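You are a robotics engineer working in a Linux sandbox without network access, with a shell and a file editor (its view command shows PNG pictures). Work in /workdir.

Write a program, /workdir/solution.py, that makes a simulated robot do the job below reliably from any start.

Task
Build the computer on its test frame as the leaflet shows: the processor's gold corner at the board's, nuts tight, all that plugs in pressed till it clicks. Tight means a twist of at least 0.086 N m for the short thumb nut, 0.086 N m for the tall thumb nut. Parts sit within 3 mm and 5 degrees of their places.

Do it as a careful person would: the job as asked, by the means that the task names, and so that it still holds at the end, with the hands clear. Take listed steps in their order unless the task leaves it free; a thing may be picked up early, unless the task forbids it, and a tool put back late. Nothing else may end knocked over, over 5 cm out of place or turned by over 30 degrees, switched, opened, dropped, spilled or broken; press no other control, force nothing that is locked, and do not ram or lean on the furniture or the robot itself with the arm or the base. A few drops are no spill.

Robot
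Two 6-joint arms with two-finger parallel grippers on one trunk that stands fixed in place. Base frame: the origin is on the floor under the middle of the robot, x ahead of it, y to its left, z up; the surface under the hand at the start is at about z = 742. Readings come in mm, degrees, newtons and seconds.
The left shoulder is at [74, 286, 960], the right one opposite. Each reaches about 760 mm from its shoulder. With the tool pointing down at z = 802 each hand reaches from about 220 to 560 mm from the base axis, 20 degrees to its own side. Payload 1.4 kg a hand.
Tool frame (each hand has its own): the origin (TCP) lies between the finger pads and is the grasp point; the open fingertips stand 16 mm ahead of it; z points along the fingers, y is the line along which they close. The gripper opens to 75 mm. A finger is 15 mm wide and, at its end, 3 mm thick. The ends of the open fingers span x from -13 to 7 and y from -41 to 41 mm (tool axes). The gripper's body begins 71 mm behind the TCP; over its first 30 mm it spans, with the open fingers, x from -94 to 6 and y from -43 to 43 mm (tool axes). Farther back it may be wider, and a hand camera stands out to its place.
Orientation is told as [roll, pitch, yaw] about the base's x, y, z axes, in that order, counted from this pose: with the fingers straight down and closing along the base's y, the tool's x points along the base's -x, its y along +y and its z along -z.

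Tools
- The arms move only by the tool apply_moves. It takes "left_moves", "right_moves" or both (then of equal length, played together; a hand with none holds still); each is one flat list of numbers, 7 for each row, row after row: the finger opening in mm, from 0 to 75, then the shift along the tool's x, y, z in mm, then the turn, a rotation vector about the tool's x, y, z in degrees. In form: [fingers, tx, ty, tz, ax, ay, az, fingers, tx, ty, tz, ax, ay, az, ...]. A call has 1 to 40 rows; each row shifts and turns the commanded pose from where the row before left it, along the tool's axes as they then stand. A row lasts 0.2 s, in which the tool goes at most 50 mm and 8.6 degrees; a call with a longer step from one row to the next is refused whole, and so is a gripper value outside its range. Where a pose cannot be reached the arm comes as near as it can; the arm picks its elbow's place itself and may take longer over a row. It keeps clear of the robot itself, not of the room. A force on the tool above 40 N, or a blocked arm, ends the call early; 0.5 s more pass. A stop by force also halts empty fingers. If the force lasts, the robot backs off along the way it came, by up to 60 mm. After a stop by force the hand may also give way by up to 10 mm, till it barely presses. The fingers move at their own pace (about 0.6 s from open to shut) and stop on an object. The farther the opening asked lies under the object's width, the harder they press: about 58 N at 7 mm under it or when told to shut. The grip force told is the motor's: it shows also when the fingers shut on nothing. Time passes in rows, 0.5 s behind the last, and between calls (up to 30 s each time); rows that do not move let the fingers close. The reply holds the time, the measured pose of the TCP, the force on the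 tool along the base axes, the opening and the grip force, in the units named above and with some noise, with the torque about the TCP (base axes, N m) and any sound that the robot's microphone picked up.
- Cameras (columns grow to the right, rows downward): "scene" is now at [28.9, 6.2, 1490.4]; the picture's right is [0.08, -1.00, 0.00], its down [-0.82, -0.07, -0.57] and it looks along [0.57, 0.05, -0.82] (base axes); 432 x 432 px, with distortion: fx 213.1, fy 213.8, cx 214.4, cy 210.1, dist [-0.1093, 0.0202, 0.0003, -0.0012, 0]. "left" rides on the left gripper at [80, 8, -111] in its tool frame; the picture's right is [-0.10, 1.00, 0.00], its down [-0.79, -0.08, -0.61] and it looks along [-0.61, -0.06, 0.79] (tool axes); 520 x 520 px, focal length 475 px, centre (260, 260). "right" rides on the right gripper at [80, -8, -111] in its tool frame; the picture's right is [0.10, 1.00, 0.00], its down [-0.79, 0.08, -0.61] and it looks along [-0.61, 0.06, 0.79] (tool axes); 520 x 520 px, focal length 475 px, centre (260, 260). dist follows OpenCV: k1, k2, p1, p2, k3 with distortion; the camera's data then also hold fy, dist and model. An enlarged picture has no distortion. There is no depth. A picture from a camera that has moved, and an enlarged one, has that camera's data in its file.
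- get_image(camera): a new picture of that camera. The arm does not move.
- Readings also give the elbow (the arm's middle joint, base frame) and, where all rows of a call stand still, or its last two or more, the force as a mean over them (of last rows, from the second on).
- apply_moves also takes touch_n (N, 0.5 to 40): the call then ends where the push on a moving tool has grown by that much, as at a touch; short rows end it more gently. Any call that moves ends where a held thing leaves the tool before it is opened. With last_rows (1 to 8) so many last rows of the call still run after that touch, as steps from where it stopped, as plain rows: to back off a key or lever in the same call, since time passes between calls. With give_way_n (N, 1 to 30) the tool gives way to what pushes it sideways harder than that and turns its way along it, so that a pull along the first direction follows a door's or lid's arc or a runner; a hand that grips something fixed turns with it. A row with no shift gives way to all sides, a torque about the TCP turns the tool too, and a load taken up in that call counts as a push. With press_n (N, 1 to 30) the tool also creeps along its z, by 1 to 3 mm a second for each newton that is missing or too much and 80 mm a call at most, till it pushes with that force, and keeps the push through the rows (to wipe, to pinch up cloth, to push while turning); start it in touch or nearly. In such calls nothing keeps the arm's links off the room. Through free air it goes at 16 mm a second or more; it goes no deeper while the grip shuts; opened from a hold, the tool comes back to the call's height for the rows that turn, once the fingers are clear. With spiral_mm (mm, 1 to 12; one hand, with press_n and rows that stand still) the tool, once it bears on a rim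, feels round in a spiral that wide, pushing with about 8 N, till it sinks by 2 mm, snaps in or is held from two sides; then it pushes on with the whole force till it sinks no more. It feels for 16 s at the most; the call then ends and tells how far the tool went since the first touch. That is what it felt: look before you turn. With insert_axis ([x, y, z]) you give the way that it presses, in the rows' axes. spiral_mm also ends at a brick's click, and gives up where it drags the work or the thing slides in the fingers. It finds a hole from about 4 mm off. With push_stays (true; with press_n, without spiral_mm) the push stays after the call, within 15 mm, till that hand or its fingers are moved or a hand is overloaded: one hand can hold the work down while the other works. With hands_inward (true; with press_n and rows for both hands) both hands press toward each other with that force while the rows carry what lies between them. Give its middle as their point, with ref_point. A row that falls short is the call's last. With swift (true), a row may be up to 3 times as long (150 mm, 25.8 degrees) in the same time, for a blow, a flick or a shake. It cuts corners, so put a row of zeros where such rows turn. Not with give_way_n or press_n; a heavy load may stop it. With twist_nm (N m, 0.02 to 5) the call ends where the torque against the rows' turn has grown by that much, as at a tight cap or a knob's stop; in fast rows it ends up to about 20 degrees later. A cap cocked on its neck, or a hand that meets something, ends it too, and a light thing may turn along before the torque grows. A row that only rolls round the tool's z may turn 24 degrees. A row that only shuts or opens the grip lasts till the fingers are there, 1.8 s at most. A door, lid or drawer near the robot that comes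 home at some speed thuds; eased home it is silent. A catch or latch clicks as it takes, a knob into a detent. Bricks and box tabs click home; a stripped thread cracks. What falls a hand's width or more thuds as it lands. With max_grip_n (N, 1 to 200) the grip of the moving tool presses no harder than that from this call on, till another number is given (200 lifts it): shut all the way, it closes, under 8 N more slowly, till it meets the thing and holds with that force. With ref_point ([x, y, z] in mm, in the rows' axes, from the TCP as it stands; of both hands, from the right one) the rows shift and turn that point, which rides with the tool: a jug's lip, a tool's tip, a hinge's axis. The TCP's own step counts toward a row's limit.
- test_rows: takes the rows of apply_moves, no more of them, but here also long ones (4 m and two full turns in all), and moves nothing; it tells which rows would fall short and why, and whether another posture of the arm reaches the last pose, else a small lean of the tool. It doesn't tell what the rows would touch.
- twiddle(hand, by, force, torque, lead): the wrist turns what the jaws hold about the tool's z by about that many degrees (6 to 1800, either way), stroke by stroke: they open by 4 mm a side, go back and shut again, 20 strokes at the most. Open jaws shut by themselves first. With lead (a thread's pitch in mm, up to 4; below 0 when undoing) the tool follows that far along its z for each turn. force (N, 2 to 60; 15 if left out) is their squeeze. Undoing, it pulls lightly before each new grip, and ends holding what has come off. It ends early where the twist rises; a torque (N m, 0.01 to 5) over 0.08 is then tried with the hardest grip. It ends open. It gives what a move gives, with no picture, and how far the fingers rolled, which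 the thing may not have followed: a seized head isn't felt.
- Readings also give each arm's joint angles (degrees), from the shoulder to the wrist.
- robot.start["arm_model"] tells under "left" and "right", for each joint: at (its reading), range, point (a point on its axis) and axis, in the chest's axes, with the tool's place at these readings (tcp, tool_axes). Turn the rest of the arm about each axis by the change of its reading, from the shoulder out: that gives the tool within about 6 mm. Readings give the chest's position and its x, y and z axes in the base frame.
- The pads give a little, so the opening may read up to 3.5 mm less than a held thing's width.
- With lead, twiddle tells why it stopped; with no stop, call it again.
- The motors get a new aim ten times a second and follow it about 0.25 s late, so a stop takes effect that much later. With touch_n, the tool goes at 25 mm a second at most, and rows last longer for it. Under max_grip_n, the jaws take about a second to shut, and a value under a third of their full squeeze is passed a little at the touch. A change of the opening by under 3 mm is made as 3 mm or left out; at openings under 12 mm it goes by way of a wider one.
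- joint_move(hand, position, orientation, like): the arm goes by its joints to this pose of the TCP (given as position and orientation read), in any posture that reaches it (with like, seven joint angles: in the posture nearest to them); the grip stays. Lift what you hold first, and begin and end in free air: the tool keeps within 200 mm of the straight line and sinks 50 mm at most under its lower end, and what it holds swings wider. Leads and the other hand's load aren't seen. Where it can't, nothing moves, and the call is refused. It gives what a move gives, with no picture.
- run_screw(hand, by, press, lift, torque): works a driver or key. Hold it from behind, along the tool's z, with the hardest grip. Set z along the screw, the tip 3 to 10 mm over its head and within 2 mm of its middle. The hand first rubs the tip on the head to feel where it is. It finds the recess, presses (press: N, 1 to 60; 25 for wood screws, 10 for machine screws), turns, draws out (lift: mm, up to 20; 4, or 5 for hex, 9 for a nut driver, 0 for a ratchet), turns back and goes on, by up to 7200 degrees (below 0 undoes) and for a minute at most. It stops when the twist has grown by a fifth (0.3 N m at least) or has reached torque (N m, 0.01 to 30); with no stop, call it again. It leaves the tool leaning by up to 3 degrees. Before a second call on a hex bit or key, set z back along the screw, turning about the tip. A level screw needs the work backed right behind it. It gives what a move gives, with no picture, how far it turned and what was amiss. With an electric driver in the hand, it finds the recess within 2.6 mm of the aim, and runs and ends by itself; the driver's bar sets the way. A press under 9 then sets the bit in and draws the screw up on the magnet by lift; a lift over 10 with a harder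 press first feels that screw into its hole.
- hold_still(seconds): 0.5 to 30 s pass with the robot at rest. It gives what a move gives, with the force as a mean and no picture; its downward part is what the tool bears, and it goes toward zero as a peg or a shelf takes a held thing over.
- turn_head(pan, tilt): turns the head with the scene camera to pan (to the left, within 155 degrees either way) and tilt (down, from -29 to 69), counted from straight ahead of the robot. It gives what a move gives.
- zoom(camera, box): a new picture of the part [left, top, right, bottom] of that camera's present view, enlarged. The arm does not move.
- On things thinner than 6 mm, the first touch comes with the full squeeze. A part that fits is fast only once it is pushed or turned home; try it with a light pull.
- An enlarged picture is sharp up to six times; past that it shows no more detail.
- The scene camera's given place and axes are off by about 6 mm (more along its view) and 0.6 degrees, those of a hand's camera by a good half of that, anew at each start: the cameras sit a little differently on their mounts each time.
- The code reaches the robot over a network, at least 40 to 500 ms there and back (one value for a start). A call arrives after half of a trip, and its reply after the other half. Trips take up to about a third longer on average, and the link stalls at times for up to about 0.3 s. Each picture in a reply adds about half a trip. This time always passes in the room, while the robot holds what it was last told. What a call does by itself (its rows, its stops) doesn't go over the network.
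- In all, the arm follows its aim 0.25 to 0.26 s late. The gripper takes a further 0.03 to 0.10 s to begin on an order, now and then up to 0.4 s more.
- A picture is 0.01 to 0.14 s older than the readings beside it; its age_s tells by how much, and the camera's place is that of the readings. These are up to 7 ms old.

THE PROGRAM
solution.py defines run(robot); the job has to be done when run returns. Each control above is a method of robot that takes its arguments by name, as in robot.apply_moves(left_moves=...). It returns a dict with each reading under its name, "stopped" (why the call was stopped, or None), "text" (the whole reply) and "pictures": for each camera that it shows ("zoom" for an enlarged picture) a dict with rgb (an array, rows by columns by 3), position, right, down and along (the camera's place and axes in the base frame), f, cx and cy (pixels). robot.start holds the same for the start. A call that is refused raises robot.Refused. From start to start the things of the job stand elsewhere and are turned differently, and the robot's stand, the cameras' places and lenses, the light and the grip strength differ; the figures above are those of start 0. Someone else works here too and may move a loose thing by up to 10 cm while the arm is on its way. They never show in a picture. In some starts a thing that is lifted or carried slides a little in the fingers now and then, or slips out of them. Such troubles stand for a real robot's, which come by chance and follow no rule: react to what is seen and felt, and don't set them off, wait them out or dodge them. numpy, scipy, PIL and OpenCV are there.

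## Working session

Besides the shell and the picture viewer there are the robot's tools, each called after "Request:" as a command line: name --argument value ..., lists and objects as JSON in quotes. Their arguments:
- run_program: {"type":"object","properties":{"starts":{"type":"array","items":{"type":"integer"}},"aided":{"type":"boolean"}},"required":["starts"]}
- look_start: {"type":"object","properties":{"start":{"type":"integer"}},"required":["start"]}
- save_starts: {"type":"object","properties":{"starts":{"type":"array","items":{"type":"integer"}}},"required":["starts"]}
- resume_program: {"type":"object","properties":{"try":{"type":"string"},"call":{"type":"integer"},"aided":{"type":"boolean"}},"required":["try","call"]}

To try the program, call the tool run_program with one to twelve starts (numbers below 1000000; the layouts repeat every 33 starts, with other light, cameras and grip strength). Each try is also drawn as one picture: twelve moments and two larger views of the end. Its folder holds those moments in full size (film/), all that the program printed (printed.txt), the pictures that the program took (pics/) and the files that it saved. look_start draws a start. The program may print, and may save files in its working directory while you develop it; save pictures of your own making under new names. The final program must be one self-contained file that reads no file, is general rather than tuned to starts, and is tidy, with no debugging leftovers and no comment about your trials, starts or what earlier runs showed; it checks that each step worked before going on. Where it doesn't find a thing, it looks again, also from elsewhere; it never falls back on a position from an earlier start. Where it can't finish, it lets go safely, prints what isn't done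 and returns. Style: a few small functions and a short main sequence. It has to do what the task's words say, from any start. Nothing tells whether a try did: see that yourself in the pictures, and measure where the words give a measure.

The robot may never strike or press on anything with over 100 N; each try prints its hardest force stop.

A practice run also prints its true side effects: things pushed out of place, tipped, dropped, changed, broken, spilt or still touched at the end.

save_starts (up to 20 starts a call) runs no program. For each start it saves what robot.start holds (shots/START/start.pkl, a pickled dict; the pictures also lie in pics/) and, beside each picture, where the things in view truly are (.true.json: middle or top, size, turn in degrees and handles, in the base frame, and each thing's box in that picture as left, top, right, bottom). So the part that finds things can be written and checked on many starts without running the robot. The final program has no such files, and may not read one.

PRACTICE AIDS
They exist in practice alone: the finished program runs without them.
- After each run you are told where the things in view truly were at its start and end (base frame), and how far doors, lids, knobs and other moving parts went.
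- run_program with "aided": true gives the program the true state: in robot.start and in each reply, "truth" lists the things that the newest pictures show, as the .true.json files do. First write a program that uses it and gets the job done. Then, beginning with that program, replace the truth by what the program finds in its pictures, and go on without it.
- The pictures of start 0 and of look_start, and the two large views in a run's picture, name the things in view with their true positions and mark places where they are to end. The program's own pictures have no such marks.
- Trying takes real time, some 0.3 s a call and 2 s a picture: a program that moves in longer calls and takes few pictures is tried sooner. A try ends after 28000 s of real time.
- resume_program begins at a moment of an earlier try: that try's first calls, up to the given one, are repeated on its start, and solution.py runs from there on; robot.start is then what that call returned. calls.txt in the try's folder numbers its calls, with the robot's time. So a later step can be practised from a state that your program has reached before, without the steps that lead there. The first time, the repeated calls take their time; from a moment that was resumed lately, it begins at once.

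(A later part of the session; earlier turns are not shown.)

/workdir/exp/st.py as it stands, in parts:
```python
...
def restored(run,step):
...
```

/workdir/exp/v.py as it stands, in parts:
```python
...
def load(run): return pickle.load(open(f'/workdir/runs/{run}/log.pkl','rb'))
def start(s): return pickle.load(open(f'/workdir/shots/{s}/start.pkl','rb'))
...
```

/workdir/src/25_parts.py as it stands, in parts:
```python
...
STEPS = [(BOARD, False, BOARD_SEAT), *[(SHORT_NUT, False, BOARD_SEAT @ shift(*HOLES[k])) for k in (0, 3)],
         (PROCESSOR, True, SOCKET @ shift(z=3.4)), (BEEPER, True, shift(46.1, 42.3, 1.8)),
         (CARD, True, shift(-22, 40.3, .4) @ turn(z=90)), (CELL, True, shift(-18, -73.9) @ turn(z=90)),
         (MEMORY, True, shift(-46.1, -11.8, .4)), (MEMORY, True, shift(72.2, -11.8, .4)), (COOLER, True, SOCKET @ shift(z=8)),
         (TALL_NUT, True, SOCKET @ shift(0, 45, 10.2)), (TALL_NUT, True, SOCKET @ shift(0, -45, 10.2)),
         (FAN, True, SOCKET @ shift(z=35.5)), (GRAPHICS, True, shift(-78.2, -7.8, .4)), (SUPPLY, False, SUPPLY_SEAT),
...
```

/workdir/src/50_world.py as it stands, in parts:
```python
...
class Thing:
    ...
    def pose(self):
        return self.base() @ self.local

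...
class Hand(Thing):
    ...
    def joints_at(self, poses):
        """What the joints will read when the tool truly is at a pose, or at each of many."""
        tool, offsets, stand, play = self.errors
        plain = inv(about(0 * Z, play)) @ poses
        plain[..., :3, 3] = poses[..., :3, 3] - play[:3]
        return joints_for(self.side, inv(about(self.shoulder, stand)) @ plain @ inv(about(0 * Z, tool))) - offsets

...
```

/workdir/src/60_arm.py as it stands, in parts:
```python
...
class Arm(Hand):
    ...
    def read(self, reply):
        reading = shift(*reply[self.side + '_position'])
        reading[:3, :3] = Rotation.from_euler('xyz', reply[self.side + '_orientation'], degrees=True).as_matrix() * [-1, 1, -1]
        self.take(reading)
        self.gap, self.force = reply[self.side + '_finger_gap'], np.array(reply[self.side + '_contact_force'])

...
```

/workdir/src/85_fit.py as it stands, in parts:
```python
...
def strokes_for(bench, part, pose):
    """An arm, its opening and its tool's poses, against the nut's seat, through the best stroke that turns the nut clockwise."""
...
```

```bash
cd /workdir; cat src/75_plan.py
```

```text
# ---------------------------------------------------------------- choosing how to hold and carry a part

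OWN_BODY = Heights([(CHEST, np.eye(4))])
PAD = grid(-4.5, 5, -8.2, TIP, 1.5)[:, [0, 2, 1]]
Hold = collections.namedtuple('Hold', 'arm tool width')  # the tool's pose is in the part's axes
Way = collections.namedtuple('Way', 'cost holds goal meeting', defaults=(None, None, None))


@functools.cache
def holds(kind):
    """The ways to hold a kind of part: the tool's poses in the part's axes, the widths there and how poor each hold is."""
    found = []
    for point, axis, width in kind.pinches:
        fingers = np.concatenate(hand_dots(width + 1.5)[:2] + (PALM_DOTS,))
        for angle, way, bite in itertools.product(range(0, 360, 5), (1, -1), (-1, 0, 1, 2, 4, 7, 11)):
            along = apply(turn(*axis * angle), np.roll(axis, 1))
            if (kind.ups @ along).min() > -.5 or axis is Z and len(kind.turns) > 4 and angle:
                continue
            pose = shift(*(point - (TIP - bite) * along))
            pose[:3, :3] = np.c_[np.cross(way * axis, along), way * axis, along]
            touch = apply(pose, PAD)[np.all([kind.within(apply(pose, PAD + s * (width / 2 - .8) * Y)) for s in (1, -1)], 0)]
            if len(touch) > 3 and not kind.within(apply(pose, fingers)).any():
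                tight = any(kind.within(apply(pose, fingers + off)).any() for off in (4 * X, -4 * X, 2 * Z))
                top = kind.points[:, 2].max()
                shallow = max(touch[:, 2].min() - max(top / 2, top - 35), 0) * (kind.size > 100 and axis is not Z)
                found.append((pose, width, 10 / len(touch) + 100 / len(touch) ** 2 + abs(bite) / 40 + 2 * tight + shallow / 10
                              + norm((touch.mean(0) - kind.middle)[:2]) / 40))
    return tuple(map(np.array, zip(*found)))


def reach_cost(arm, poses, heights, gaps):
    """The cost of having the tool at each of these poses, and of lifting it from there. The robot refuses an aim too near its chest."""
    cost = 3 * (1 + poses[:, 2, 2]) + np.maximum(*(strain(arm.joints_at(shift(z=z) @ poses)) for z in (0, 50)))
    cost[cost < 6] += (8 - heights.wrist_room(arm, poses[cost < 6])).clip(0) / 4
    cost[cost < 6] += (130 - norm(body_at(poses[cost < 6])[..., :2] - MAST, axis=2).min(1)).clip(0) / 12
    for gap in gaps:
        cost[cost < 6] += heights.squeeze(poses[cost < 6], gap) / len(gaps)
    near = (cost < 6) & (poses[:, 0, 3] < CHEST_FRONT + 160)
    aims, points = chain(arm.side, arm.joints_at(poses[near]) + arm.bias)[0], np.concatenate(hand_dots(max(gaps)))
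    cost[near] += sum(price * (OWN_BODY.headroom(aims, points, margin) < 0) for margin, price in ((-2, 6), (5, 1.5)))
    return np.where(cost < 6, cost, np.inf)


def off_centre(tools, seat):
    """How far beside the middle of a seat the fingertips push, with the tool at a pose or at each of many."""
    return norm((tools @ np.r_[0, 0, TIP - 4, 1] - seat[:, 3])[..., :2], axis=-1)


def fitting_cost(arm, kind, seat, poses, heights):
    """The cost of fitting a part with the tool in each of these poses: for a poor view of its foot and for a poor push."""
    cameras, foot = poses @ arm.camera.local, seat[:3, 3] + (kind.entry + 2) * Z
    sight = unit(foot - cameras[:, :3, 3])
    cost = (1.5 * heights.sight(foot[None], cameras[:, :3, 3])[1] + 1.5 * ((sight * cameras[:, :3, 2]).sum(1) < .9)
            + (.3 - norm(sight[:, :2], axis=1)).clip(0) * kind.middle[2] / 5)
    if not kind.clicks:
        return cost
    joints = arm.joints_at(poses)
    give = lead(arm.side, joints, -27 * Z, foot)
    body = distance_to(CHEST, body_at(chain(arm.side, joints + give)[0])).min(1)
    return (cost + ((abs(give).max(1) - 10).clip(0) / 3) ** 2 + strain(joints + give).clip(max=4) + (8 - body).clip(0, 16) / 4
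            + (off_centre(poses, seat) / 20) ** 2)


def options(arm, kind, tools, widths, pose, heights, seated=False):
    """For each hold, the cost of having the part in this pose with it, and the turn of the part that suits it best."""
    poses = pose @ kind.turns[:, None] @ tools
    askew = abs(poses[..., 2, 1])
    upright, cost = (poses[..., 2, 2] < -.5) & (askew < (.55 if len(kind.turns) > 4 else .75)), np.full(poses.shape[:2], np.inf)
    for width in np.unique(widths):
        chosen = upright & (widths == width)
        cost[chosen] = reach_cost(arm, poses[chosen], heights, (opening_for(width), width)) + 5 * askew[chosen]
    free = np.isfinite(cost)
    if seated and free.any():
        cost[free] += fitting_cost(arm, kind, pose, poses[free], heights)
    elif free.any():
        cost[free] += heights.sight(apply(pose, kind.middle)[None] + 5 * Z, (poses[free] @ arm.camera.local)[:, :3, 3])[1]
    return cost.min(0), kind.turns[cost.argmin(0)]


def clearance(first, first_gap, second, second_gap, every=1):
    """For pairs of tool poses, how far the two grippers are from each other; less for their bodies than for their tips."""
    room = np.inf
    for step, gap, other_gap in ((inv(first) @ second, second_gap, first_gap), (inv(second) @ first, first_gap, second_gap)):
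        for points, spare in zip(hand_dots(gap), (0, 3, 10)):
            moved = np.float32(points[::every]) @ np.float32(step[:, :3, :3]).transpose(0, 2, 1) + np.float32(step[:, None, :3, 3])
            moved[..., 1] = abs(moved[..., 1])
            room = np.minimum(room, np.minimum(distance_to(PALM + WRIST, moved), distance_to(FINGER_BULK, moved - other_gap / 2 * Y)).min(1) - spare)
    return room


def meeting_for(giver, taker, kind, heights):
    """The cost and the part's pose for passing it from one hold to the other."""
    poses = np.tile(np.eye(4), (4000, 1, 1))
    poses[:, :3, :3] = Rotation.random(len(poses), 0).as_matrix()
    poses[:, :3, 3] = np.random.default_rng(0).uniform((340, -60, 880), (440, 60, 950), (len(poses), 3)) - poses[:, :3, :3] @ kind.middle
    cost = (1 - poses[:, 2, 2]) * norm(kind.middle) / 40
    for hold in (giver, taker):
        tools = poses @ hold.tool
        inward = -tools[:, 1, 2] * SIDE[hold.arm.side]
        cost += np.where(inward > .3, 1 - inward + tools[:, 2, 2].clip(0) * 2, np.inf)
        for back in (0, 100):
            cost += strain(hold.arm.joints_at(tools @ shift(z=-back))) / 2
            free = np.flatnonzero(cost < 6)
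            drawn = tools[free] @ shift(z=-back)
            cost[free[(heights.headroom(drawn, BODY_DOTS, 18) < 25) | (heights.wrist_room(hold.arm, drawn) < 10)]] = np.inf
    cost += np.where(apart(*((hold.arm.shoulder, poses @ hold.tool) for hold in (giver, taker))) > 140, 0, np.inf)
    return (cost.min(), poses[cost.argmin()]) if cost.min() < 6 else (np.inf, None)


class Planner:
    """Finds the best way to bring one part to a pose: in one hand, from hand to hand, or by setting it down on the way.

    After trouble, its liking for the holds varies at random, and it tires of the hold that a hand may already have."""

    def __init__(self, bench, part, seat=None, without=None):
        self.bench, self.part, self.kind, self.heights, self.known = bench, part, part.kind, bench.heights(part, without, *bench.arms), {}
        self.start, self.seat, (self.tools, self.widths, self.poor) = part.pose(), seat, holds(part.kind)
        whim = np.random.default_rng(bench.attempt).normal(size=(3, 4)) * (1.5, 1.5, 1.5, .05)
        self.poor = self.poor + .5 * min(bench.attempt, 3) * (1 + np.sin((self.tools[:, :3] * whim).sum((1, 2))))
        if not part.parent:
            self.start = shift(z=np.clip(-self.heights.headroom(self.start[None], self.kind.feet, -2)[0], 0, 2.5)) @ self.start
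        elif part.holder():
            self.tools, self.widths = np.r_[self.tools, [inv(part.local) @ shift(z=-1.5)]], np.r_[self.widths, part.holder().gap + 1]
            self.poor = np.r_[self.poor, 0]

    def options(self, arm, pose):
        key, last = (arm, pose.tobytes()), np.arange(len(self.tools)) == len(holds(self.kind)[0])
        if pose is self.start and self.part.holder():
            return np.where(last & (arm is self.part.holder()), 0, np.inf), np.tile(UP, (len(last), 1, 1))
            cost, turns = options(arm, self.kind, self.tools, self.widths, pose, self.heights, pose is self.seat)
            self.known[key] = cost + self.poor / 2 + last * (pose is self.seat) * 12 * (self.bench.attempt % 2 == 0), turns

    def least(self, pose):
        """The least cost of having the part in this pose."""
        return min(self.options(arm, pose)[0].min() for arm in self.bench.arms)

    def direct(self, start, goal):
        ways = []
        for arm in self.bench.arms:
            (first, taken), (second, left) = self.options(arm, start), self.options(arm, goal)
            k = (first + second).argmin()
            ways.append(Way(first[k] + second[k], [Hold(arm, taken[k] @ self.tools[k], self.widths[k])], goal @ left[k] @ inv(taken[k])))
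        return min(ways, key=lambda way: way.cost)

    def passed(self, start, goal, giver, taker):
        tools, widths, poor, random = self.tools, self.widths, self.poor, np.random.default_rng(0)
        (first, taken), (second, left) = self.options(giver, start), self.options(taker, goal)
        if not np.isfinite(first.min() + second.min()):
            return Way(np.inf)
        a, b = (random.choice(len(tools), 60000, p=np.exp(-c) / np.exp(-c).sum()) for c in (first, second))
        turns = self.kind.turns[random.integers(len(self.kind.turns), size=len(a))]
        mine, yours = taken[a] @ tools[a], turns @ tools[b]
        roomy = ((mine[:, :3, 2] * yours[:, :3, 2]).sum(1) < .6) & (norm((mine - yours) @ (*WRIST_MIDDLE, 1), axis=1) > 145)
        cost = np.where(roomy & (roomy.cumsum() <= 3000), 2 + first[a] + second[b] + (poor[a] + poor[b]) / 2, np.inf)
        for count, every, spare in ((3000, 9, (0, 0)), (700, 3, (0, 11)), (200, 1, (0, 11)), (200, 1, (11, 0))):
            best = np.argsort(cost)[:count]
            best, before, cost = best[np.isfinite(cost[best])], cost, np.full(len(a), np.inf)
            for gaps in set(zip(widths[a[best]], widths[b[best]])):
                k = best[(widths[a[best]] == gaps[0]) & (widths[b[best]] == gaps[1])]
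                room = clearance(mine[k], gaps[0] + spare[0], yours[k], gaps[1] + spare[1], every)
                cost[k] = before[k] + np.where(room > 2, 1.5 / room.clip(2), np.inf)
        ways = [Way(np.inf)]
        for k in np.argsort(cost)[:min(30, np.isfinite(cost).sum())]:
            pair = Hold(giver, mine[k], widths[a[k]]), Hold(taker, yours[k], widths[b[k]])
            more, meeting = meeting_for(*pair, self.kind, self.heights)
            ways.append(Way(cost[k] + more / 2, pair, goal @ left[b[k]] @ inv(turns[k]), meeting))
            if sum(way.meeting is not None for way in ways) == 4:
                break
        return min(ways, key=lambda way: way.cost)

    def leg(self, start, goal, bound=np.inf):
        way = self.direct(start, goal)
        for giver, taker in itertools.permutations(self.bench.arms if self.kind.weight < 3 else (), 2):
            if self.options(giver, start)[0].min() + self.options(taker, goal)[0].min() + 4 < min(way.cost, bound):
                way = min(way, self.passed(start, goal, giver, taker), key=lambda way: way.cost)
        return way

    def rests(self, kept_free=()):
        """Poses on the mat or a tray in which the part could be set down, with room round it."""
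        kind, (x, y, _) = self.kind, self.bench.table.place()
        if kind is BOARD:
            yield from (self.bench.trays[0].pose() @ LEFT_HOMES[0][1] @ turn(z=angle) for angle in (0, 90, 180, 270))
        heights = Heights(self.bench.world.bodies([self.part, *self.bench.arms]) + [
            (block(-160, 160, -116, 116, 0, 9, BLACK), pose) for pose in (self.bench.frame.pose(), *kept_free)])
        places = grid(max(x + 35, 230), x + MAT_DEPTH, y - MAT_WIDTH + 35, y, 8)
        places[:, 2] = heights.at(places)
        places = places[(places[:, 2] - heights.at(places, -min(np.ptp(kind.points[:, :2]) / 2 + 8, 24)) < 1) & (places[:, 2] < TABLE_TOP + 9)]
        far = np.sort([norm((places - arm.shoulder)[:, :2], axis=1) for arm in self.bench.arms], 0)
        for rest in kind.rests:
            for angle in np.arange(0, 360 / len(kind.turns) if abs(rest[2, 2]) > .9 else 360, 45):
                points = apply(turn(z=angle) @ rest, kind.dots) * [1, 1, 0]
                points = points[np.unique(points // 10, axis=0, return_index=True)[1]]
                cost = (far[0] - 420).clip(0) / 60 + (far[1] - 520).clip(0) / 200 + (300 - places[:, 0]).clip(0) / 60
                for margin, over, price in ((10, 1, np.inf), (18, 8, 1), (35, 15, 1), (60, 30, 1)):
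                    cost += np.where(heights.at(places[:, None] + points, margin).max(1) > places[:, 2] + over, price, 0)
                for _ in range(4):
                    if np.isfinite(cost).any():
                        place = places[cost.argmin()]
                        cost[norm(places - place, axis=1) < 80] = np.inf
                        yield shift(*place) @ turn(z=angle) @ rest

    def to_seat(self, fair):
        """The way to the seat or, if that costs more than is fair, maybe to a resting place from which the seat is easily reached."""
        start, seat = self.start, self.seat
        best = self.leg(start, seat)
        if best.cost > fair and self.least(seat) + 5 < best.cost:
            for rest in sorted(self.rests(), key=lambda rest: sum(
                    min(self.direct(*ends).cost, 7 + self.least(rest)) for ends in ((start, rest), (rest, seat))))[:8]:
                first = self.leg(start, rest, best.cost - 4)
                cost = first.cost + 2 + (self.leg(rest, seat, best.cost - first.cost - 2).cost if first.cost + 4 < best.cost else np.inf)
                best = first._replace(cost=cost) if cost < best.cost else best
        return best

    def to_rest(self, kept_free=()):
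        """The way to a resting place."""
        rests = list(self.rests(kept_free))
        best = min((self.direct(self.start, rest) for rest in rests), key=lambda way: way.cost, default=Way(np.inf))
        for rest in rests:
            best = best if np.isfinite(best.cost) else self.leg(self.start, rest)
        if not np.isfinite(best.cost) and self.part.holder():
            best = min((self.righted(rest) for rest in rests), key=lambda way: way.cost, default=best)
        if not np.isfinite(best.cost):
            raise Trouble(f'there is no place for the {self.part.name}')
        return best

    def righted(self, rest):
        """The way to a resting place for a part that hangs askew: when it meets the table, it will pivot in the fingers."""
        angles = np.arange(-90, 91, 10)
        tools = np.array([self.tools[-1] @ about(8 * Z, np.r_[0 * Z, angle * Y]) for angle in angles])
        cost, turns = options(self.part.holder(), self.kind, tools, self.widths[-1] + 0 * angles, rest, self.heights)
        k = (cost + abs(angles) / 20).argmin()
        return Way(cost[k] + abs(angles[k]) / 20, goal=rest @ turns[k] @ tools[k] @ inv(self.tools[-1]))


def slides(bench, part, heights, random, count=2000, step=6):
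    """Ways in which a fingertip may push a part through its middle or drag it by its top, as far as nothing is in the way.

    Gives for each where the fingertip starts, its move, whether it drags, the part's shift and turn, and a cost for where it ends."""
    def spatial(flat, z=0):
        return np.stack([flat.real, flat.imag, z + 0 * flat.real], -1)

    points = random.permutation(apply(part.pose(), part.kind.dots))[:120]
    middle, spokes = part.middle() @ [1, 1j, 0], (points - part.middle()) @ [1, 1j, 0]
    ways, drags = np.exp(2j * np.pi * random.random(count)), random.random(count) < .6
    behind = (Heights(part.bodies()).at(spatial(middle - np.arange(100)[:, None] * ways), 2) < TABLE_TOP).argmax(0)
    grips = np.where(drags, .7 * random.choice(spokes, count), -(behind + random.uniform(4, 10, count)) * ways)
    angles, free, found = np.zeros(count), np.ones(count, bool), []
    sunk = (heights.at(points, -1) - points[:, 2] - 1).clip(0).sum()
    for length in range(step, 150, step):
        angles = angles + step * (ways * np.conj(grips * np.exp(1j * angles))).imag / (abs(grips) ** 2 + part.kind.size ** 2 / 10)
        shifts = length * ways + grips * (1 - np.exp(1j * angles))
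        moved = spatial(middle + shifts[:, None] + spokes * np.exp(1j * angles)[:, None], points[:, 2])
        ground, ends = heights.at(moved, -1), spatial(middle + shifts)
        inside = apply(inv(bench.table.pose()), ends)[:, :2] / (MAT_DEPTH, -MAT_WIDTH)
        free &= ((ground - points[:, 2] - 1).clip(0).sum(1) < sunk + 3) & (abs(inside - .5) < np.maximum(.46, abs(inside[0] - .5))).all(1)
        far = np.min([norm((ends - arm.shoulder)[:, :2], axis=1) for arm in bench.arms], 0)
        cost = (sum(heights.at(moved, margin) > ground.min(1, keepdims=True) + 3 for margin in (5, 12, 25)).mean(1) * 2
                + (far - 430).clip(0) / 50 + (240 - ends[:, 0]).clip(0) / 30 + length / 200 + 25 / length)
        found += [np.c_[spatial(middle + grips), spatial((length + 6 * ~drags) * ways), drags,
                        spatial(shifts), np.degrees(angles)[:, None] * Z, cost][free]]
    found = np.concatenate(found)
    return [np.split(row, [3, 6, 7, 13]) for row in found[np.argsort(found[:, -1] - random.gumbel(0, .4, len(found)))[:400]]]


def shove_for(bench, part):
    """The arm, the tool's pose, its move and the force with which shut fingertips best shove a part to where it can be taken, and that pose."""
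    kind, planner, own, tips, found = part.kind, Planner(bench, part), Heights(part.bodies()), hand_dots(0)[0], []
    heights, pose, middle = planner.heights, part.pose(), part.middle()
    up = pose[:3, :3] @ kind.ups[(kind.ups @ pose[2, :3]).argmax()]
    level = about(middle, np.r_[0 * Z, unit(np.cross(up, Z)) * np.degrees(np.arccos(min(up[2], 1)))]) @ pose
    tools = np.array([turn(z=yaw) @ turn(x=sway) @ turn(y=pitch) @ OVER @ shift(z=-TIP)
                      for yaw in range(0, 360, 30) for sway in (-25, 0, 25) for pitch in (-45, -25, 0, 20)])
    for start, move, drags, step, cost in slides(bench, part, heights, np.random.default_rng(bench.attempt)):
        poses = shift(*start) @ tools
        on_part = own.headroom(poses, tips, 0)
        on_rest = np.min([heights.headroom(shift(*share * move) @ poses, tips, 3) for share in np.linspace(0, 1, 16)], 0)
        poses[:, 2, 3] -= np.minimum(on_part, on_rest)
        bears = on_part < on_rest - .5 if drags else (on_part > on_rest) & (own.headroom(shift(*14 * unit(move)) @ poses, tips, 0) < -2)
        for arm in bench.arms if bears.any() else ():
            costs = np.max([reach_cost(arm, shift(*share * move + Z) @ poses[bears], heights, [0]) for share in (0, .5, 1)], 0)
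            if np.isfinite(costs.min()):
                end = about(middle, step) @ level
                end = shift(z=-heights.headroom(end[None], kind.feet, -1)[0]) @ end
                total = cost[0] / 2 + costs.min() / 2 + min(planner.least(end), 8) + drags[0] * (1 + 8 * norm(up[:2]))
                found.append((total, arm, poses[bears][costs.argmin()], move, 5 if drags else 1, end))
                break
        if len(found) == 25:
            break
    if not found:
        raise Trouble(f'no way is free to take the {part.name}')
    note('shove', min(f[0] for f in found), len(found))
    return min(found, key=lambda f: f[0])[1:]


def swept(bench, part, moves):
    """Whether the frame would touch a part if it were drawn by each of these moves."""
    points = apply(part.pose(), part.kind.dots[::5]) - moves[:, None, None] * np.linspace(.1, 1, 7)[:, None, None]
    return (abs(apply(inv(bench.frame.pose()), points)[..., :2]) < (162, 118)).all(-1).any((1, 2))


def best_move(bench):
    """How to draw the frame, past the trays, so that the hands reach its seats best."""
    frame, (front, _, _) = bench.frame.pose(), bench.table.place()
    seats = np.array([apply(frame @ BOARD_SEAT if on_board else frame, seat[:3, 3]) for _, on_board, seat in STEPS])
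    kinds = [kind for kind, _, _ in STEPS]
    trays = Heights([body for tray in bench.trays for body in tray.bodies()])
    moves = np.r_[[0 * Z], grid(-260, 1, -120, 121, 6)]
    way = apply(frame, dots(FRAME[:1], 10)) + moves[:, None, None] * np.linspace(.2, 1, 5)[:, None, None]
    blocked = ((trays.at(way, 5) > TABLE_TOP).sum((1, 2))
               + 1.5 * sum(swept(bench, part, moves) for part in bench.parts if part.solids and not part.parent))
    moved = seats + moves[:, None]
    left, right = (norm((moved - arm.shoulder)[..., :2], axis=2) for arm in bench.arms)
    awkward = (np.minimum(left, right) - 440).clip(0) ** 2 + 3 * (275 - moved[..., 0]).clip(0) ** 2
    heavy = (left[:, kinds.index(BOARD)] - 490).clip(0) ** 2 + (right[:, kinds.index(SUPPLY)] - 540).clip(0) ** 2
    cost = awkward @ [3 if kind in NUTS else 1 for kind in kinds] / 2000 + heavy / 100 + norm(moves, axis=1) / 200 + moves.any(1) * (3 + 5 * blocked)
    cost[1:][(way[1:, -1, :, 0].min(1) < front + 3) | (norm(moves[1:], axis=1) < 12)] = np.inf
    return moves[cost.argmin()]


def handles(bench, move):
    """A hold on the frame for each hand, on either side of the line along which it is to move."""
    (tools, widths, _), frame, costs = holds(TEST_FRAME), bench.frame.pose(), []
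    heights = Heights(bench.world.bodies([bench.frame, *bench.arms]) + [(FRAME[:1], pose) for pose in (frame, shift(*move) @ frame)])
    for arm in bench.arms:
        aside = apply(frame, tools[:, :3, 3] + TIP * tools[:, :3, 2]) - frame[:3, 3]
        aside = aside @ unit(np.cross(move, Z)) * SIDE[arm.side]
        cost = sum(options(arm, TEST_FRAME, tools, widths, shift(*part * move) @ frame, heights)[0] for part in (0, 1)) + 100 / aside.clip(1)
        depth = tools[:, 2, 3] + TIP * tools[:, 2, 2]
        whim = np.random.default_rng(bench.attempt).random(len(tools)) * bench.attempt
        costs.append(cost + abs(depth - np.where(widths > 12, 12, 7)) / 4 + whim)
    a, b = (np.ravel(k) for k in np.meshgrid(*(np.argsort(cost)[:60] for cost in costs)))
    cost = costs[0][a] + costs[1][b] + np.where(clearance(tools[a], 26, tools[b], 26, 5) > 12, 0, np.inf)
    cost += (190 - apart(*((arm.shoulder, shift(*move) @ frame @ tools[k]) for arm, k in zip(bench.arms, (a, b))))).clip(0) / 8
    if not np.isfinite(cost.min()):
        raise Trouble('the hands cannot take hold of the frame')
    return [Hold(arm, tools[k[cost.argmin()]], widths[k[cost.argmin()]]) for arm, k in zip(bench.arms, (a, b))]
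```

```bash
cd /workdir; cat exp/tr.sh; ls runs | tail -12; W=260 bash exp/tr.sh 034_start42 362 376 3 | head -80
```

```text
# tr.sh run [from] [to] [level]   level 0: notes only, 1: + moves, 2: + fits
awk -v a=${2:-0} -v b=${3:-99999} -v l=${4:-0} '$1>=a && $1<=b { if ($3=="~" && l<2 && !($0 ~ / 0\.0 \[/ && l==1)) next; if ($3=="." && l<1 && $0 !~ /stop|ound|reach|twid/) next; print }' /workdir/runs/$1/trace.txt | sed -e "s/ [a-z]* joints allow[^]]*]//g; s/\[ */[/g; s/  */ /g; s/\. / /g; s/\.\]/]/g; s/ \]/]/g; s/-0 /0 /g; s/ apply//; s/np\.[a-z]*64//g" | cut -c1-${W:-200}
033_start0
033_start1
033_start2
033_start3
034_start33
034_start34
034_start35
034_start42
034_start46
034_start47
034_start51
034_start52
362 t749  l n1 p[345 34.1 793.6] F[0.5 0 0.5] g14.8
363 t751  l n3 p[344.6 34.2 793.3] F[-0.9 0.6 0.8] g14.8
364 t754  l n13 p[347.9 37 792.4] F[-1.6 1.5 1.6] g14.8
364 t754 stroke True False [-0.7 -0.6 -1.3 -0.5 0.4 0.1] 14.8
365 t758  l n16 p[343.8 35.4 792.7] F[-3.1 4.1 0.9] g29.6
366 t759  l n1 p[344.2 34.2 793] F[-1.1 1.4 -0.2] g29.6
367 t760  l n1 p[344.4 33.7 793] F[-1.8 3.3 0] g14.1
368 t762  l n3 p[344.4 33.8 793] F[2.7 -2.4 1.5] g13.7
369 t765  l n13 p[347.2 36.6 792.3] F[-7.3 6.4 2.9] g14.1
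369 t765 stroke True False [-1.3 -1 -1.4 -0.1 0.7 2.3] 14.1
370 t767  l n16 p[348.1 36.4 792.6] F[-0.5 0.9 0.3] g30.0 left hand out of reach, approached as far as the arm can: row 1 (row 1: the arm can't take that pose from this posture; short by 0.0 mm and 3.0 degrees)
370 t767 TROUBLE a pose was out of reach
371 t768  l n1 p[348.1 36.4 792.6] F[0.1 -0.4 -0.6] g30.0
372 t769  r n1 p[148 -521.5 999.2] F[-0.1 0 -0.6] g74.9
373 t770  l n3 p[348.5 37.3 834] F[-1 -0.2 -1.8] g30.0
374 t771  joint l n0 p[348.5 36.9 833.4] F[-1.5 0.5 -0.2] g30.0
375 t780  l n40 p[149.2 519.7 999.9] F[0.5 2.2 0.1] g30.0
376 t780  l n1 p[149.2 519.7 999.9] F[1 1.4 0.2] g30.0
```

```bash
cd /workdir; cat exp/r3.py; cat exp/build.py; cat exp/sum.py
```

```text
TRIES=5
def run(robot):
    try:
        if STATE: bench=restore_state(robot,STATE); first=int(TAG)
        else:
            bench=Bench(robot); bench.face_table(); persist(survey,bench); save_state(bench,'s'); first=0; persist(calibrate,bench,bench.arms)
            persist(bring_frame_near,bench)
        for i,(kind,on_board,seat) in list(enumerate(STEPS))[first:globals().get('LAST',99)]:
            note('STEP',i,kind.name); save_state(bench,str(i))
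            part=next(p for p in bench.parts if p.kind is kind and not p.fitted)
            try: persist(mount,bench,part,bench.board if on_board else bench.frame,seat)
            except Exception as e:
                note('FAILED',i,e); print(i,str(e)[:70])
                if i==0: break
                with contextlib.suppress(Exception): recover(bench); stand_down(bench)
                for arm in bench.arms:
                    if arm.load: arm.load.put(None,arm.load.pose(),(1,)*6); arm.load.solids=None; arm.release()
                part.fitted=True
            finish()
        note("STEP",20,"check"); persist(check_supply,bench); persist(stand_down,bench); note('STEP',20,'end')
    except Exception:
        print(traceback.format_exc()[-400:])
    finish()
# build.py script.py [run tag]  -> solution.py (dev build; with a saved state embedded for resume)
import sys,glob,base64,zlib,pickle
s=''.join(open(f).read() for f in sorted(glob.glob('/workdir/src/[0-9]*.py')))
if len(sys.argv)>1:
    s+=open('/workdir/exp/dev.py').read()+'\nSTATE=None\n'
    if len(sys.argv)>2:
        raw=open(f'/workdir/runs/{sys.argv[2]}/state_{sys.argv[3]}.pkl','rb').read(); print('resume at call',pickle.loads(raw)['calls'])
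        s+='STATE=pickle.loads(zlib.decompress(base64.b64decode(%r))); TAG=%r\n'%(base64.b64encode(zlib.compress(raw)).decode(),sys.argv[3])
    s+=open(sys.argv[1]).read()
compile(s,'solution.py','exec'); open('/workdir/solution.py','w').write(s)
# sum.py run... : one line per run: steps with pecks, snap force, troubles
import sys,re
for run in sys.argv[1:]:
    out=[]; 
    for l in open(f'/workdir/runs/{run}/trace.txt'):
        w=l.split()
        if len(w)<3: continue
        if w[2]=='STEP': out.append([w[3]+':'+(w[4][:4] if w[4] not in('short','tall') else w[4][0]+'n')+'@'+w[0]]); p=0
        elif not out: out.append(['start'])
        if w[2]=='way': out[-1].append(''.join(x[0] for x in re.findall(r"'(left|right)'",l)))
        if w[2]=='pecked': out[-1].append('.')
        if w[2]=='pressed': f=w[3]; out[-1].append('!' if f=='30' else '')
        if 'heard' in l:
            h=l.split('heard:')[1].strip(); out[-1].append('<%s>'%h.replace(' ',''))
        if w[2]=='TROUBLE':
            t=' '.join(w[3:]); key=next((v for k,v in (('left the tool','SLIP'),('not where','NW'),('not in sight','NS'),('did not go','NOGO'),('missed','MISS'),('out of reach','REACH'),('no place','NOPL'),('no way','NOWAY'),('caught','CAUGHT'),('force','FORCE'),('tight','TIGHT'),('click','NOCLICK'),('not sit','NOSIT')) if k in t),t[:30])
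            out[-1].append(' %s@%s '%(key,w[0]))
    print(run,' | '.join(o[0]+' '+''.join(o[1:]) for o in out).replace('  ',' ')+'\n')
```

```bash
cd /workdir; ls runs/034_start42; grep -n "^370\|^369\|^ *370\|^ *369" runs/034_start42/calls.txt | cut -c1-600; grep -n "tighten" runs/034_start42/trace.txt | cut -c1-200; cat exp/dev.py; W=260 bash exp/tr.sh 034_start42 780 792 3 | head -40
```

```text
calls.txt
film
film.png
pics
printed.txt
seen.pkl
solution.py
state_0.pkl
state_1.pkl
state_10.pkl
state_11.pkl
state_12.pkl
state_13.pkl
state_14.pkl
state_15.pkl
state_16.pkl
state_17.pkl
state_18.pkl
state_19.pkl
state_2.pkl
state_3.pkl
state_4.pkl
state_5.pkl
state_6.pkl
state_7.pkl
state_8.pkl
state_9.pkl
state_s.pkl
trace.txt
369:369 765.2 s apply_moves
370:370 767.1 s apply_moves
296:222 t443   tighten 2.68 left 30 29 14.0
444:324 t648   tighten 2.48 left 30 29 14.0
520:388 t780   tighten 2.48 left 30 29 14.0
1082:744 t1421   tighten 2.69 left 30 29 14.0
1156:806 t1552   tighten 2.69 left 30 29 14.0
1287:894 t1730   tighten 2.49 left 30 29 14.0


# ================= development shim (not part of the final program)
import pickle, time, traceback, base64, zlib, io, sys
np.set_printoptions(precision=1, suppress=True, linewidth=250)
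class DEV: calls=0; seen=[]; trace=open('trace.txt','w'); now=0; truth={}; bench=None
def note(*a):
    print('%d t%.0f'%(DEV.calls,DEV.now),*[round(x,2) if isinstance(x,float) else x for x in a],file=DEV.trace,flush=True)
_call=Bench.call
def _logged(self,name,**k):
    DEV.calls+=1; r=_call(self,name,**k); DEV.now=r.get('time_s',DEV.now)
    if 'left_position' in r:
        extra=[l for l in r['text'].split('\n') if l and not l.startswith(('time_s','left_','right_','chest','head'))]
        arms=[a for a in self.arms if a.side+'_moves' in k or k.get('hand')==a.side]
        note('   .',name[:5],*['%s n%d p%s F%s g%.1f d%s'%(a.side[0],len(k.get(a.side+'_moves',[]))//7,a.place(),a.force,a.gap,a.aim-a.joints) if 0 else '%s n%d p%s F%s g%.1f'%(a.side[0],len(k.get(a.side+'_moves',[]))//7,a.place(),a.force,a.gap) for a in arms],*extra)
    for t in r.get('truth') or []: DEV.truth.setdefault(t['name'],[]).append((DEV.calls,t))
    return r
Bench.call=_logged
_picture=Bench.picture
def _pic(self,*a,**k):
    v=_picture(self,*a,**k); v.call=DEV.calls; return v
Bench.picture=_pic
_observe=World.observe
def _obs(self,thing,*views,**k):
    camera=views[0].camera; before=inv(camera.pose())@thing.pose(); t=time.time(); s=_observe(self,thing,*views,**k)
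    note('   ~',getattr(views[0],'call',0),thing.name,*['-' if a is None else '%.2f%s'%(m,'' if a else '!') for a,m in zip(s,self.merits)],step_to(camera.pose()@before,thing.pose()),'%.1fs'%(time.time()-t))
    for v,a,m in zip(views,s,self.merits):
        DEV.seen.append(dict(call=getattr(v,'call',0),name=thing.name,support=a and m,camera=v.camera.pose(),poses=[(t.name,t.pose()) for t in self.things if t.solids],hands=[(t.pose(),t.gap) for t in self.things if isinstance(t,Hand)],pose=thing.pose()))
    return s
World.observe=_obs
def save_state(bench,tag):
    th=bench.world.things; ix={id(t):i for i,t in enumerate(th)}
    st=dict(calls=DEV.calls,doubt=bench.world.doubt,lenses={n:{k:v for k,v in l.items() if k!='rgb'} for n,l in bench.lenses.items()},
        things=[{k:(('T',ix[id(v)]) if isinstance(v,Thing) else v) for k,v in vars(t).items() if k not in('world','bench','kind','solids','states')}|{'has':bool(t.solids)} for t in th],
        extra={k:v for k,v in vars(bench).items() if isinstance(v,(int,float,str,bool))})
    pickle.dump(st,open('state_%s.pkl'%tag,'wb')); note('STATE',tag)
def restore_state(robot,st):
    robot.start.setdefault('pictures',{}); bench=Bench(robot); th=bench.world.things; bench.lenses=st['lenses']; bench.world.doubt=st['doubt'].copy(); DEV.calls=st['calls']; vars(bench).update(st['extra'])
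    shapes={'table':TABLE,'frame':FRAME,'left tray':LEFT_TRAY,'right tray':RIGHT_TRAY,'chest':CHEST}
    for t,d in zip(th,st['things']):
        for k,v in d.items():
            if k=='has': t.solids=(t.kind.solids if isinstance(t,Part) else shapes[t.name]) if v else None
            else: setattr(t,k,th[v[1]] if isinstance(v,tuple) and v[0]=='T' else v)
    return bench
def finish():
    pickle.dump(dict(seen=DEV.seen,truth=DEV.truth),open('seen.pkl','wb'))
780 t1518  l n14 p[459 71 824.8] F[-12.1 6.2 0.9] g13.7
780 t1518 stroke False False [0.2 1 -1.2 0.2 -0.5 0.1] 13.7
781 t1522  l n16 p[455 63.9 826.4] F[6 -2.9 -0.7] g29.6
782 t1524  l n1 p[455.5 64.3 826.1] F[2.4 -1.6 0.4] g14.8
783 t1525  l n3 p[454.6 65.5 825.6] F[-3.9 2.5 1.2] g14.8
784 t1528  l n13 p[459.8 71.4 825] F[0.9 -0.1 2] g14.8
784 t1528 stroke True False [1 1.4 -0.9 0.3 -0.7 -0] 14.8
785 t1533  l n16 p[456.3 66.7 825.5] F[-10.6 7.6 -0.4] g29.6
786 t1534  l n1 p[456 65.7 825.8] F[1.4 -0.5 1] g14.1
787 t1535  l n3 p[454.9 65.2 826] F[8.1 -5.3 3] g13.7
788 t1539  l n13 p[459.2 71.3 824.7] F[-10.1 4.4 3.4] g14.1
788 t1539 stroke True False [0.4 1.4 -1.3 0.1 0.1 2.5] 14.1
789 t1540  l n16 p[459.2 69.9 825.3] F[0.2 -0.1 -0.7] g30.0 left hand out of reach, approached as far as the arm can: row 1 (row 1: the arm can't take that pose from this posture; short by 0.0 mm and 3.0 degrees)
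789 t1540 TROUBLE a pose was out of reach
790 t1541  l n1 p[459.2 69.9 825.3] F[0.5 0.3 0.3] g30.0
791 t1542  r n1 p[149.7 -522.3 1003.7] F[-0.7 0.8 -0.4] g26.6
792 t1543  l n3 p[457.2 69.4 863.6] F[-0.1 -0.9 -1.9] g30.0
```

```bash
cd /workdir; cat exp/st.py; cat > /tmp/t.py <<'E'
exec(open('/workdir/exp/st.py').read())
import numpy as np
for run,step,idx in (('034_start42',3,2),('034_start42',11,10)):
    b=restored(run,step)
    kind,onb,seat=STEPS[idx]
    parent=b.board if onb else b.frame
    part=[p for p in b.parts if p.kind is kind and p.fitted][-1]
    arm,op,tools=strokes_for(b,part,parent.pose()@seat)
    q=arm.joints_at(parent.pose()@seat@tools)
    print(kind.name,len(tools),arm.bias); print(q[[0,1,-2,-1]])
E
python /tmp/t.py
```

```text
# offline restore of a saved state:  b=restored(run,step)
exec(open('/workdir/exp/v.py').read())
def restored(run,step):
    st=pickle.load(open(f'/workdir/runs/{run}/state_{step}.pkl','rb'))
    class Fake: start=globals()['start'](0)
    b=Bench(Fake()); th=b.world.things; b.world.doubt=st['doubt'].copy()
    shapes={'table':TABLE,'frame':FRAME,'left tray':LEFT_TRAY,'right tray':RIGHT_TRAY,'chest':CHEST}
    for t,d in zip(th,st['things']):
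        for k,v in d.items():
            if k=='has': t.solids=(t.kind.solids if isinstance(t,Part) else shapes[t.name]) if v else None
            else: setattr(t,k,th[v[1]] if isinstance(v,tuple) and v[0]=='T' else v)
    return b
def parked(b):
    for a in b.arms:
        a.joints=a.aim=a.joints_at(shift(150,520*SIDE[a.side],1000)@turn(z=40*SIDE[a.side])@OVER); a.local=a.pose_at(a.joints)
def step_of(b,i):
    kind,on,seat=STEPS[i]; return next(p for p in b.parts if p.kind is kind and not p.fitted),(b.board if on else b.frame),seatTraceback (most recent call last):
  File "/tmp/t.py", line 8, in <module>
    arm,op,tools=strokes_for(b,part,parent.pose()@seat)
                 ~~~~~~~~~~~^^^^^^^^^^^^^^^^^^^^^^^^^^^
  File "/workdir/src/85_fit.py", line 118, in strokes_for
    note('  tighten', cost, best[0].side, best[1], len(best[2]), 180 - tilt_of(best[2][0]))
    ^^^^
NameError: name 'note' is not defined. Did you mean: 'None'?
```

```bash
cd /workdir; sed -i '2a note=lambda *a: None' /tmp/t.py; python /tmp/t.py; python - <<'E'
import pickle,glob
s=pickle.load(open('/workdir/shots/0/start.pkl','rb'))
for j in s['arm_model']['left']['joints'] if 'joints' in s['arm_model']['left'] else s['arm_model']['left']: print(j)
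E
```

```text
short thumb nut 29 [ 0.17 -0.14  0.09  0.12 -0.23 -0.29]
[[  42.83   36.92   97.54   45.67  102.23   99.89]
 [  42.83   36.47   98.32   43.55  102.31   92.49]
 [  42.57   36.99   97.44   46.33   74.45  -95.22]
 [  42.57   37.44   96.68   48.39   74.83 -102.64]]
tall thumb nut 29 [-0.07 -0.18  0.37 -0.32  0.22 -0.12]
[[  30.57   49.26   67.97   63.44  102.45  102.1 ]
 [  30.57   48.64   69.09   61.15  102.59   94.7 ]
 [  30.33   49.18   68.13   63.09   74.57  -92.98]
 [  30.33   49.81   67.01   65.35   74.9  -100.4 ]]
at
range
point
axis
slides
tcp
tool_axes
```

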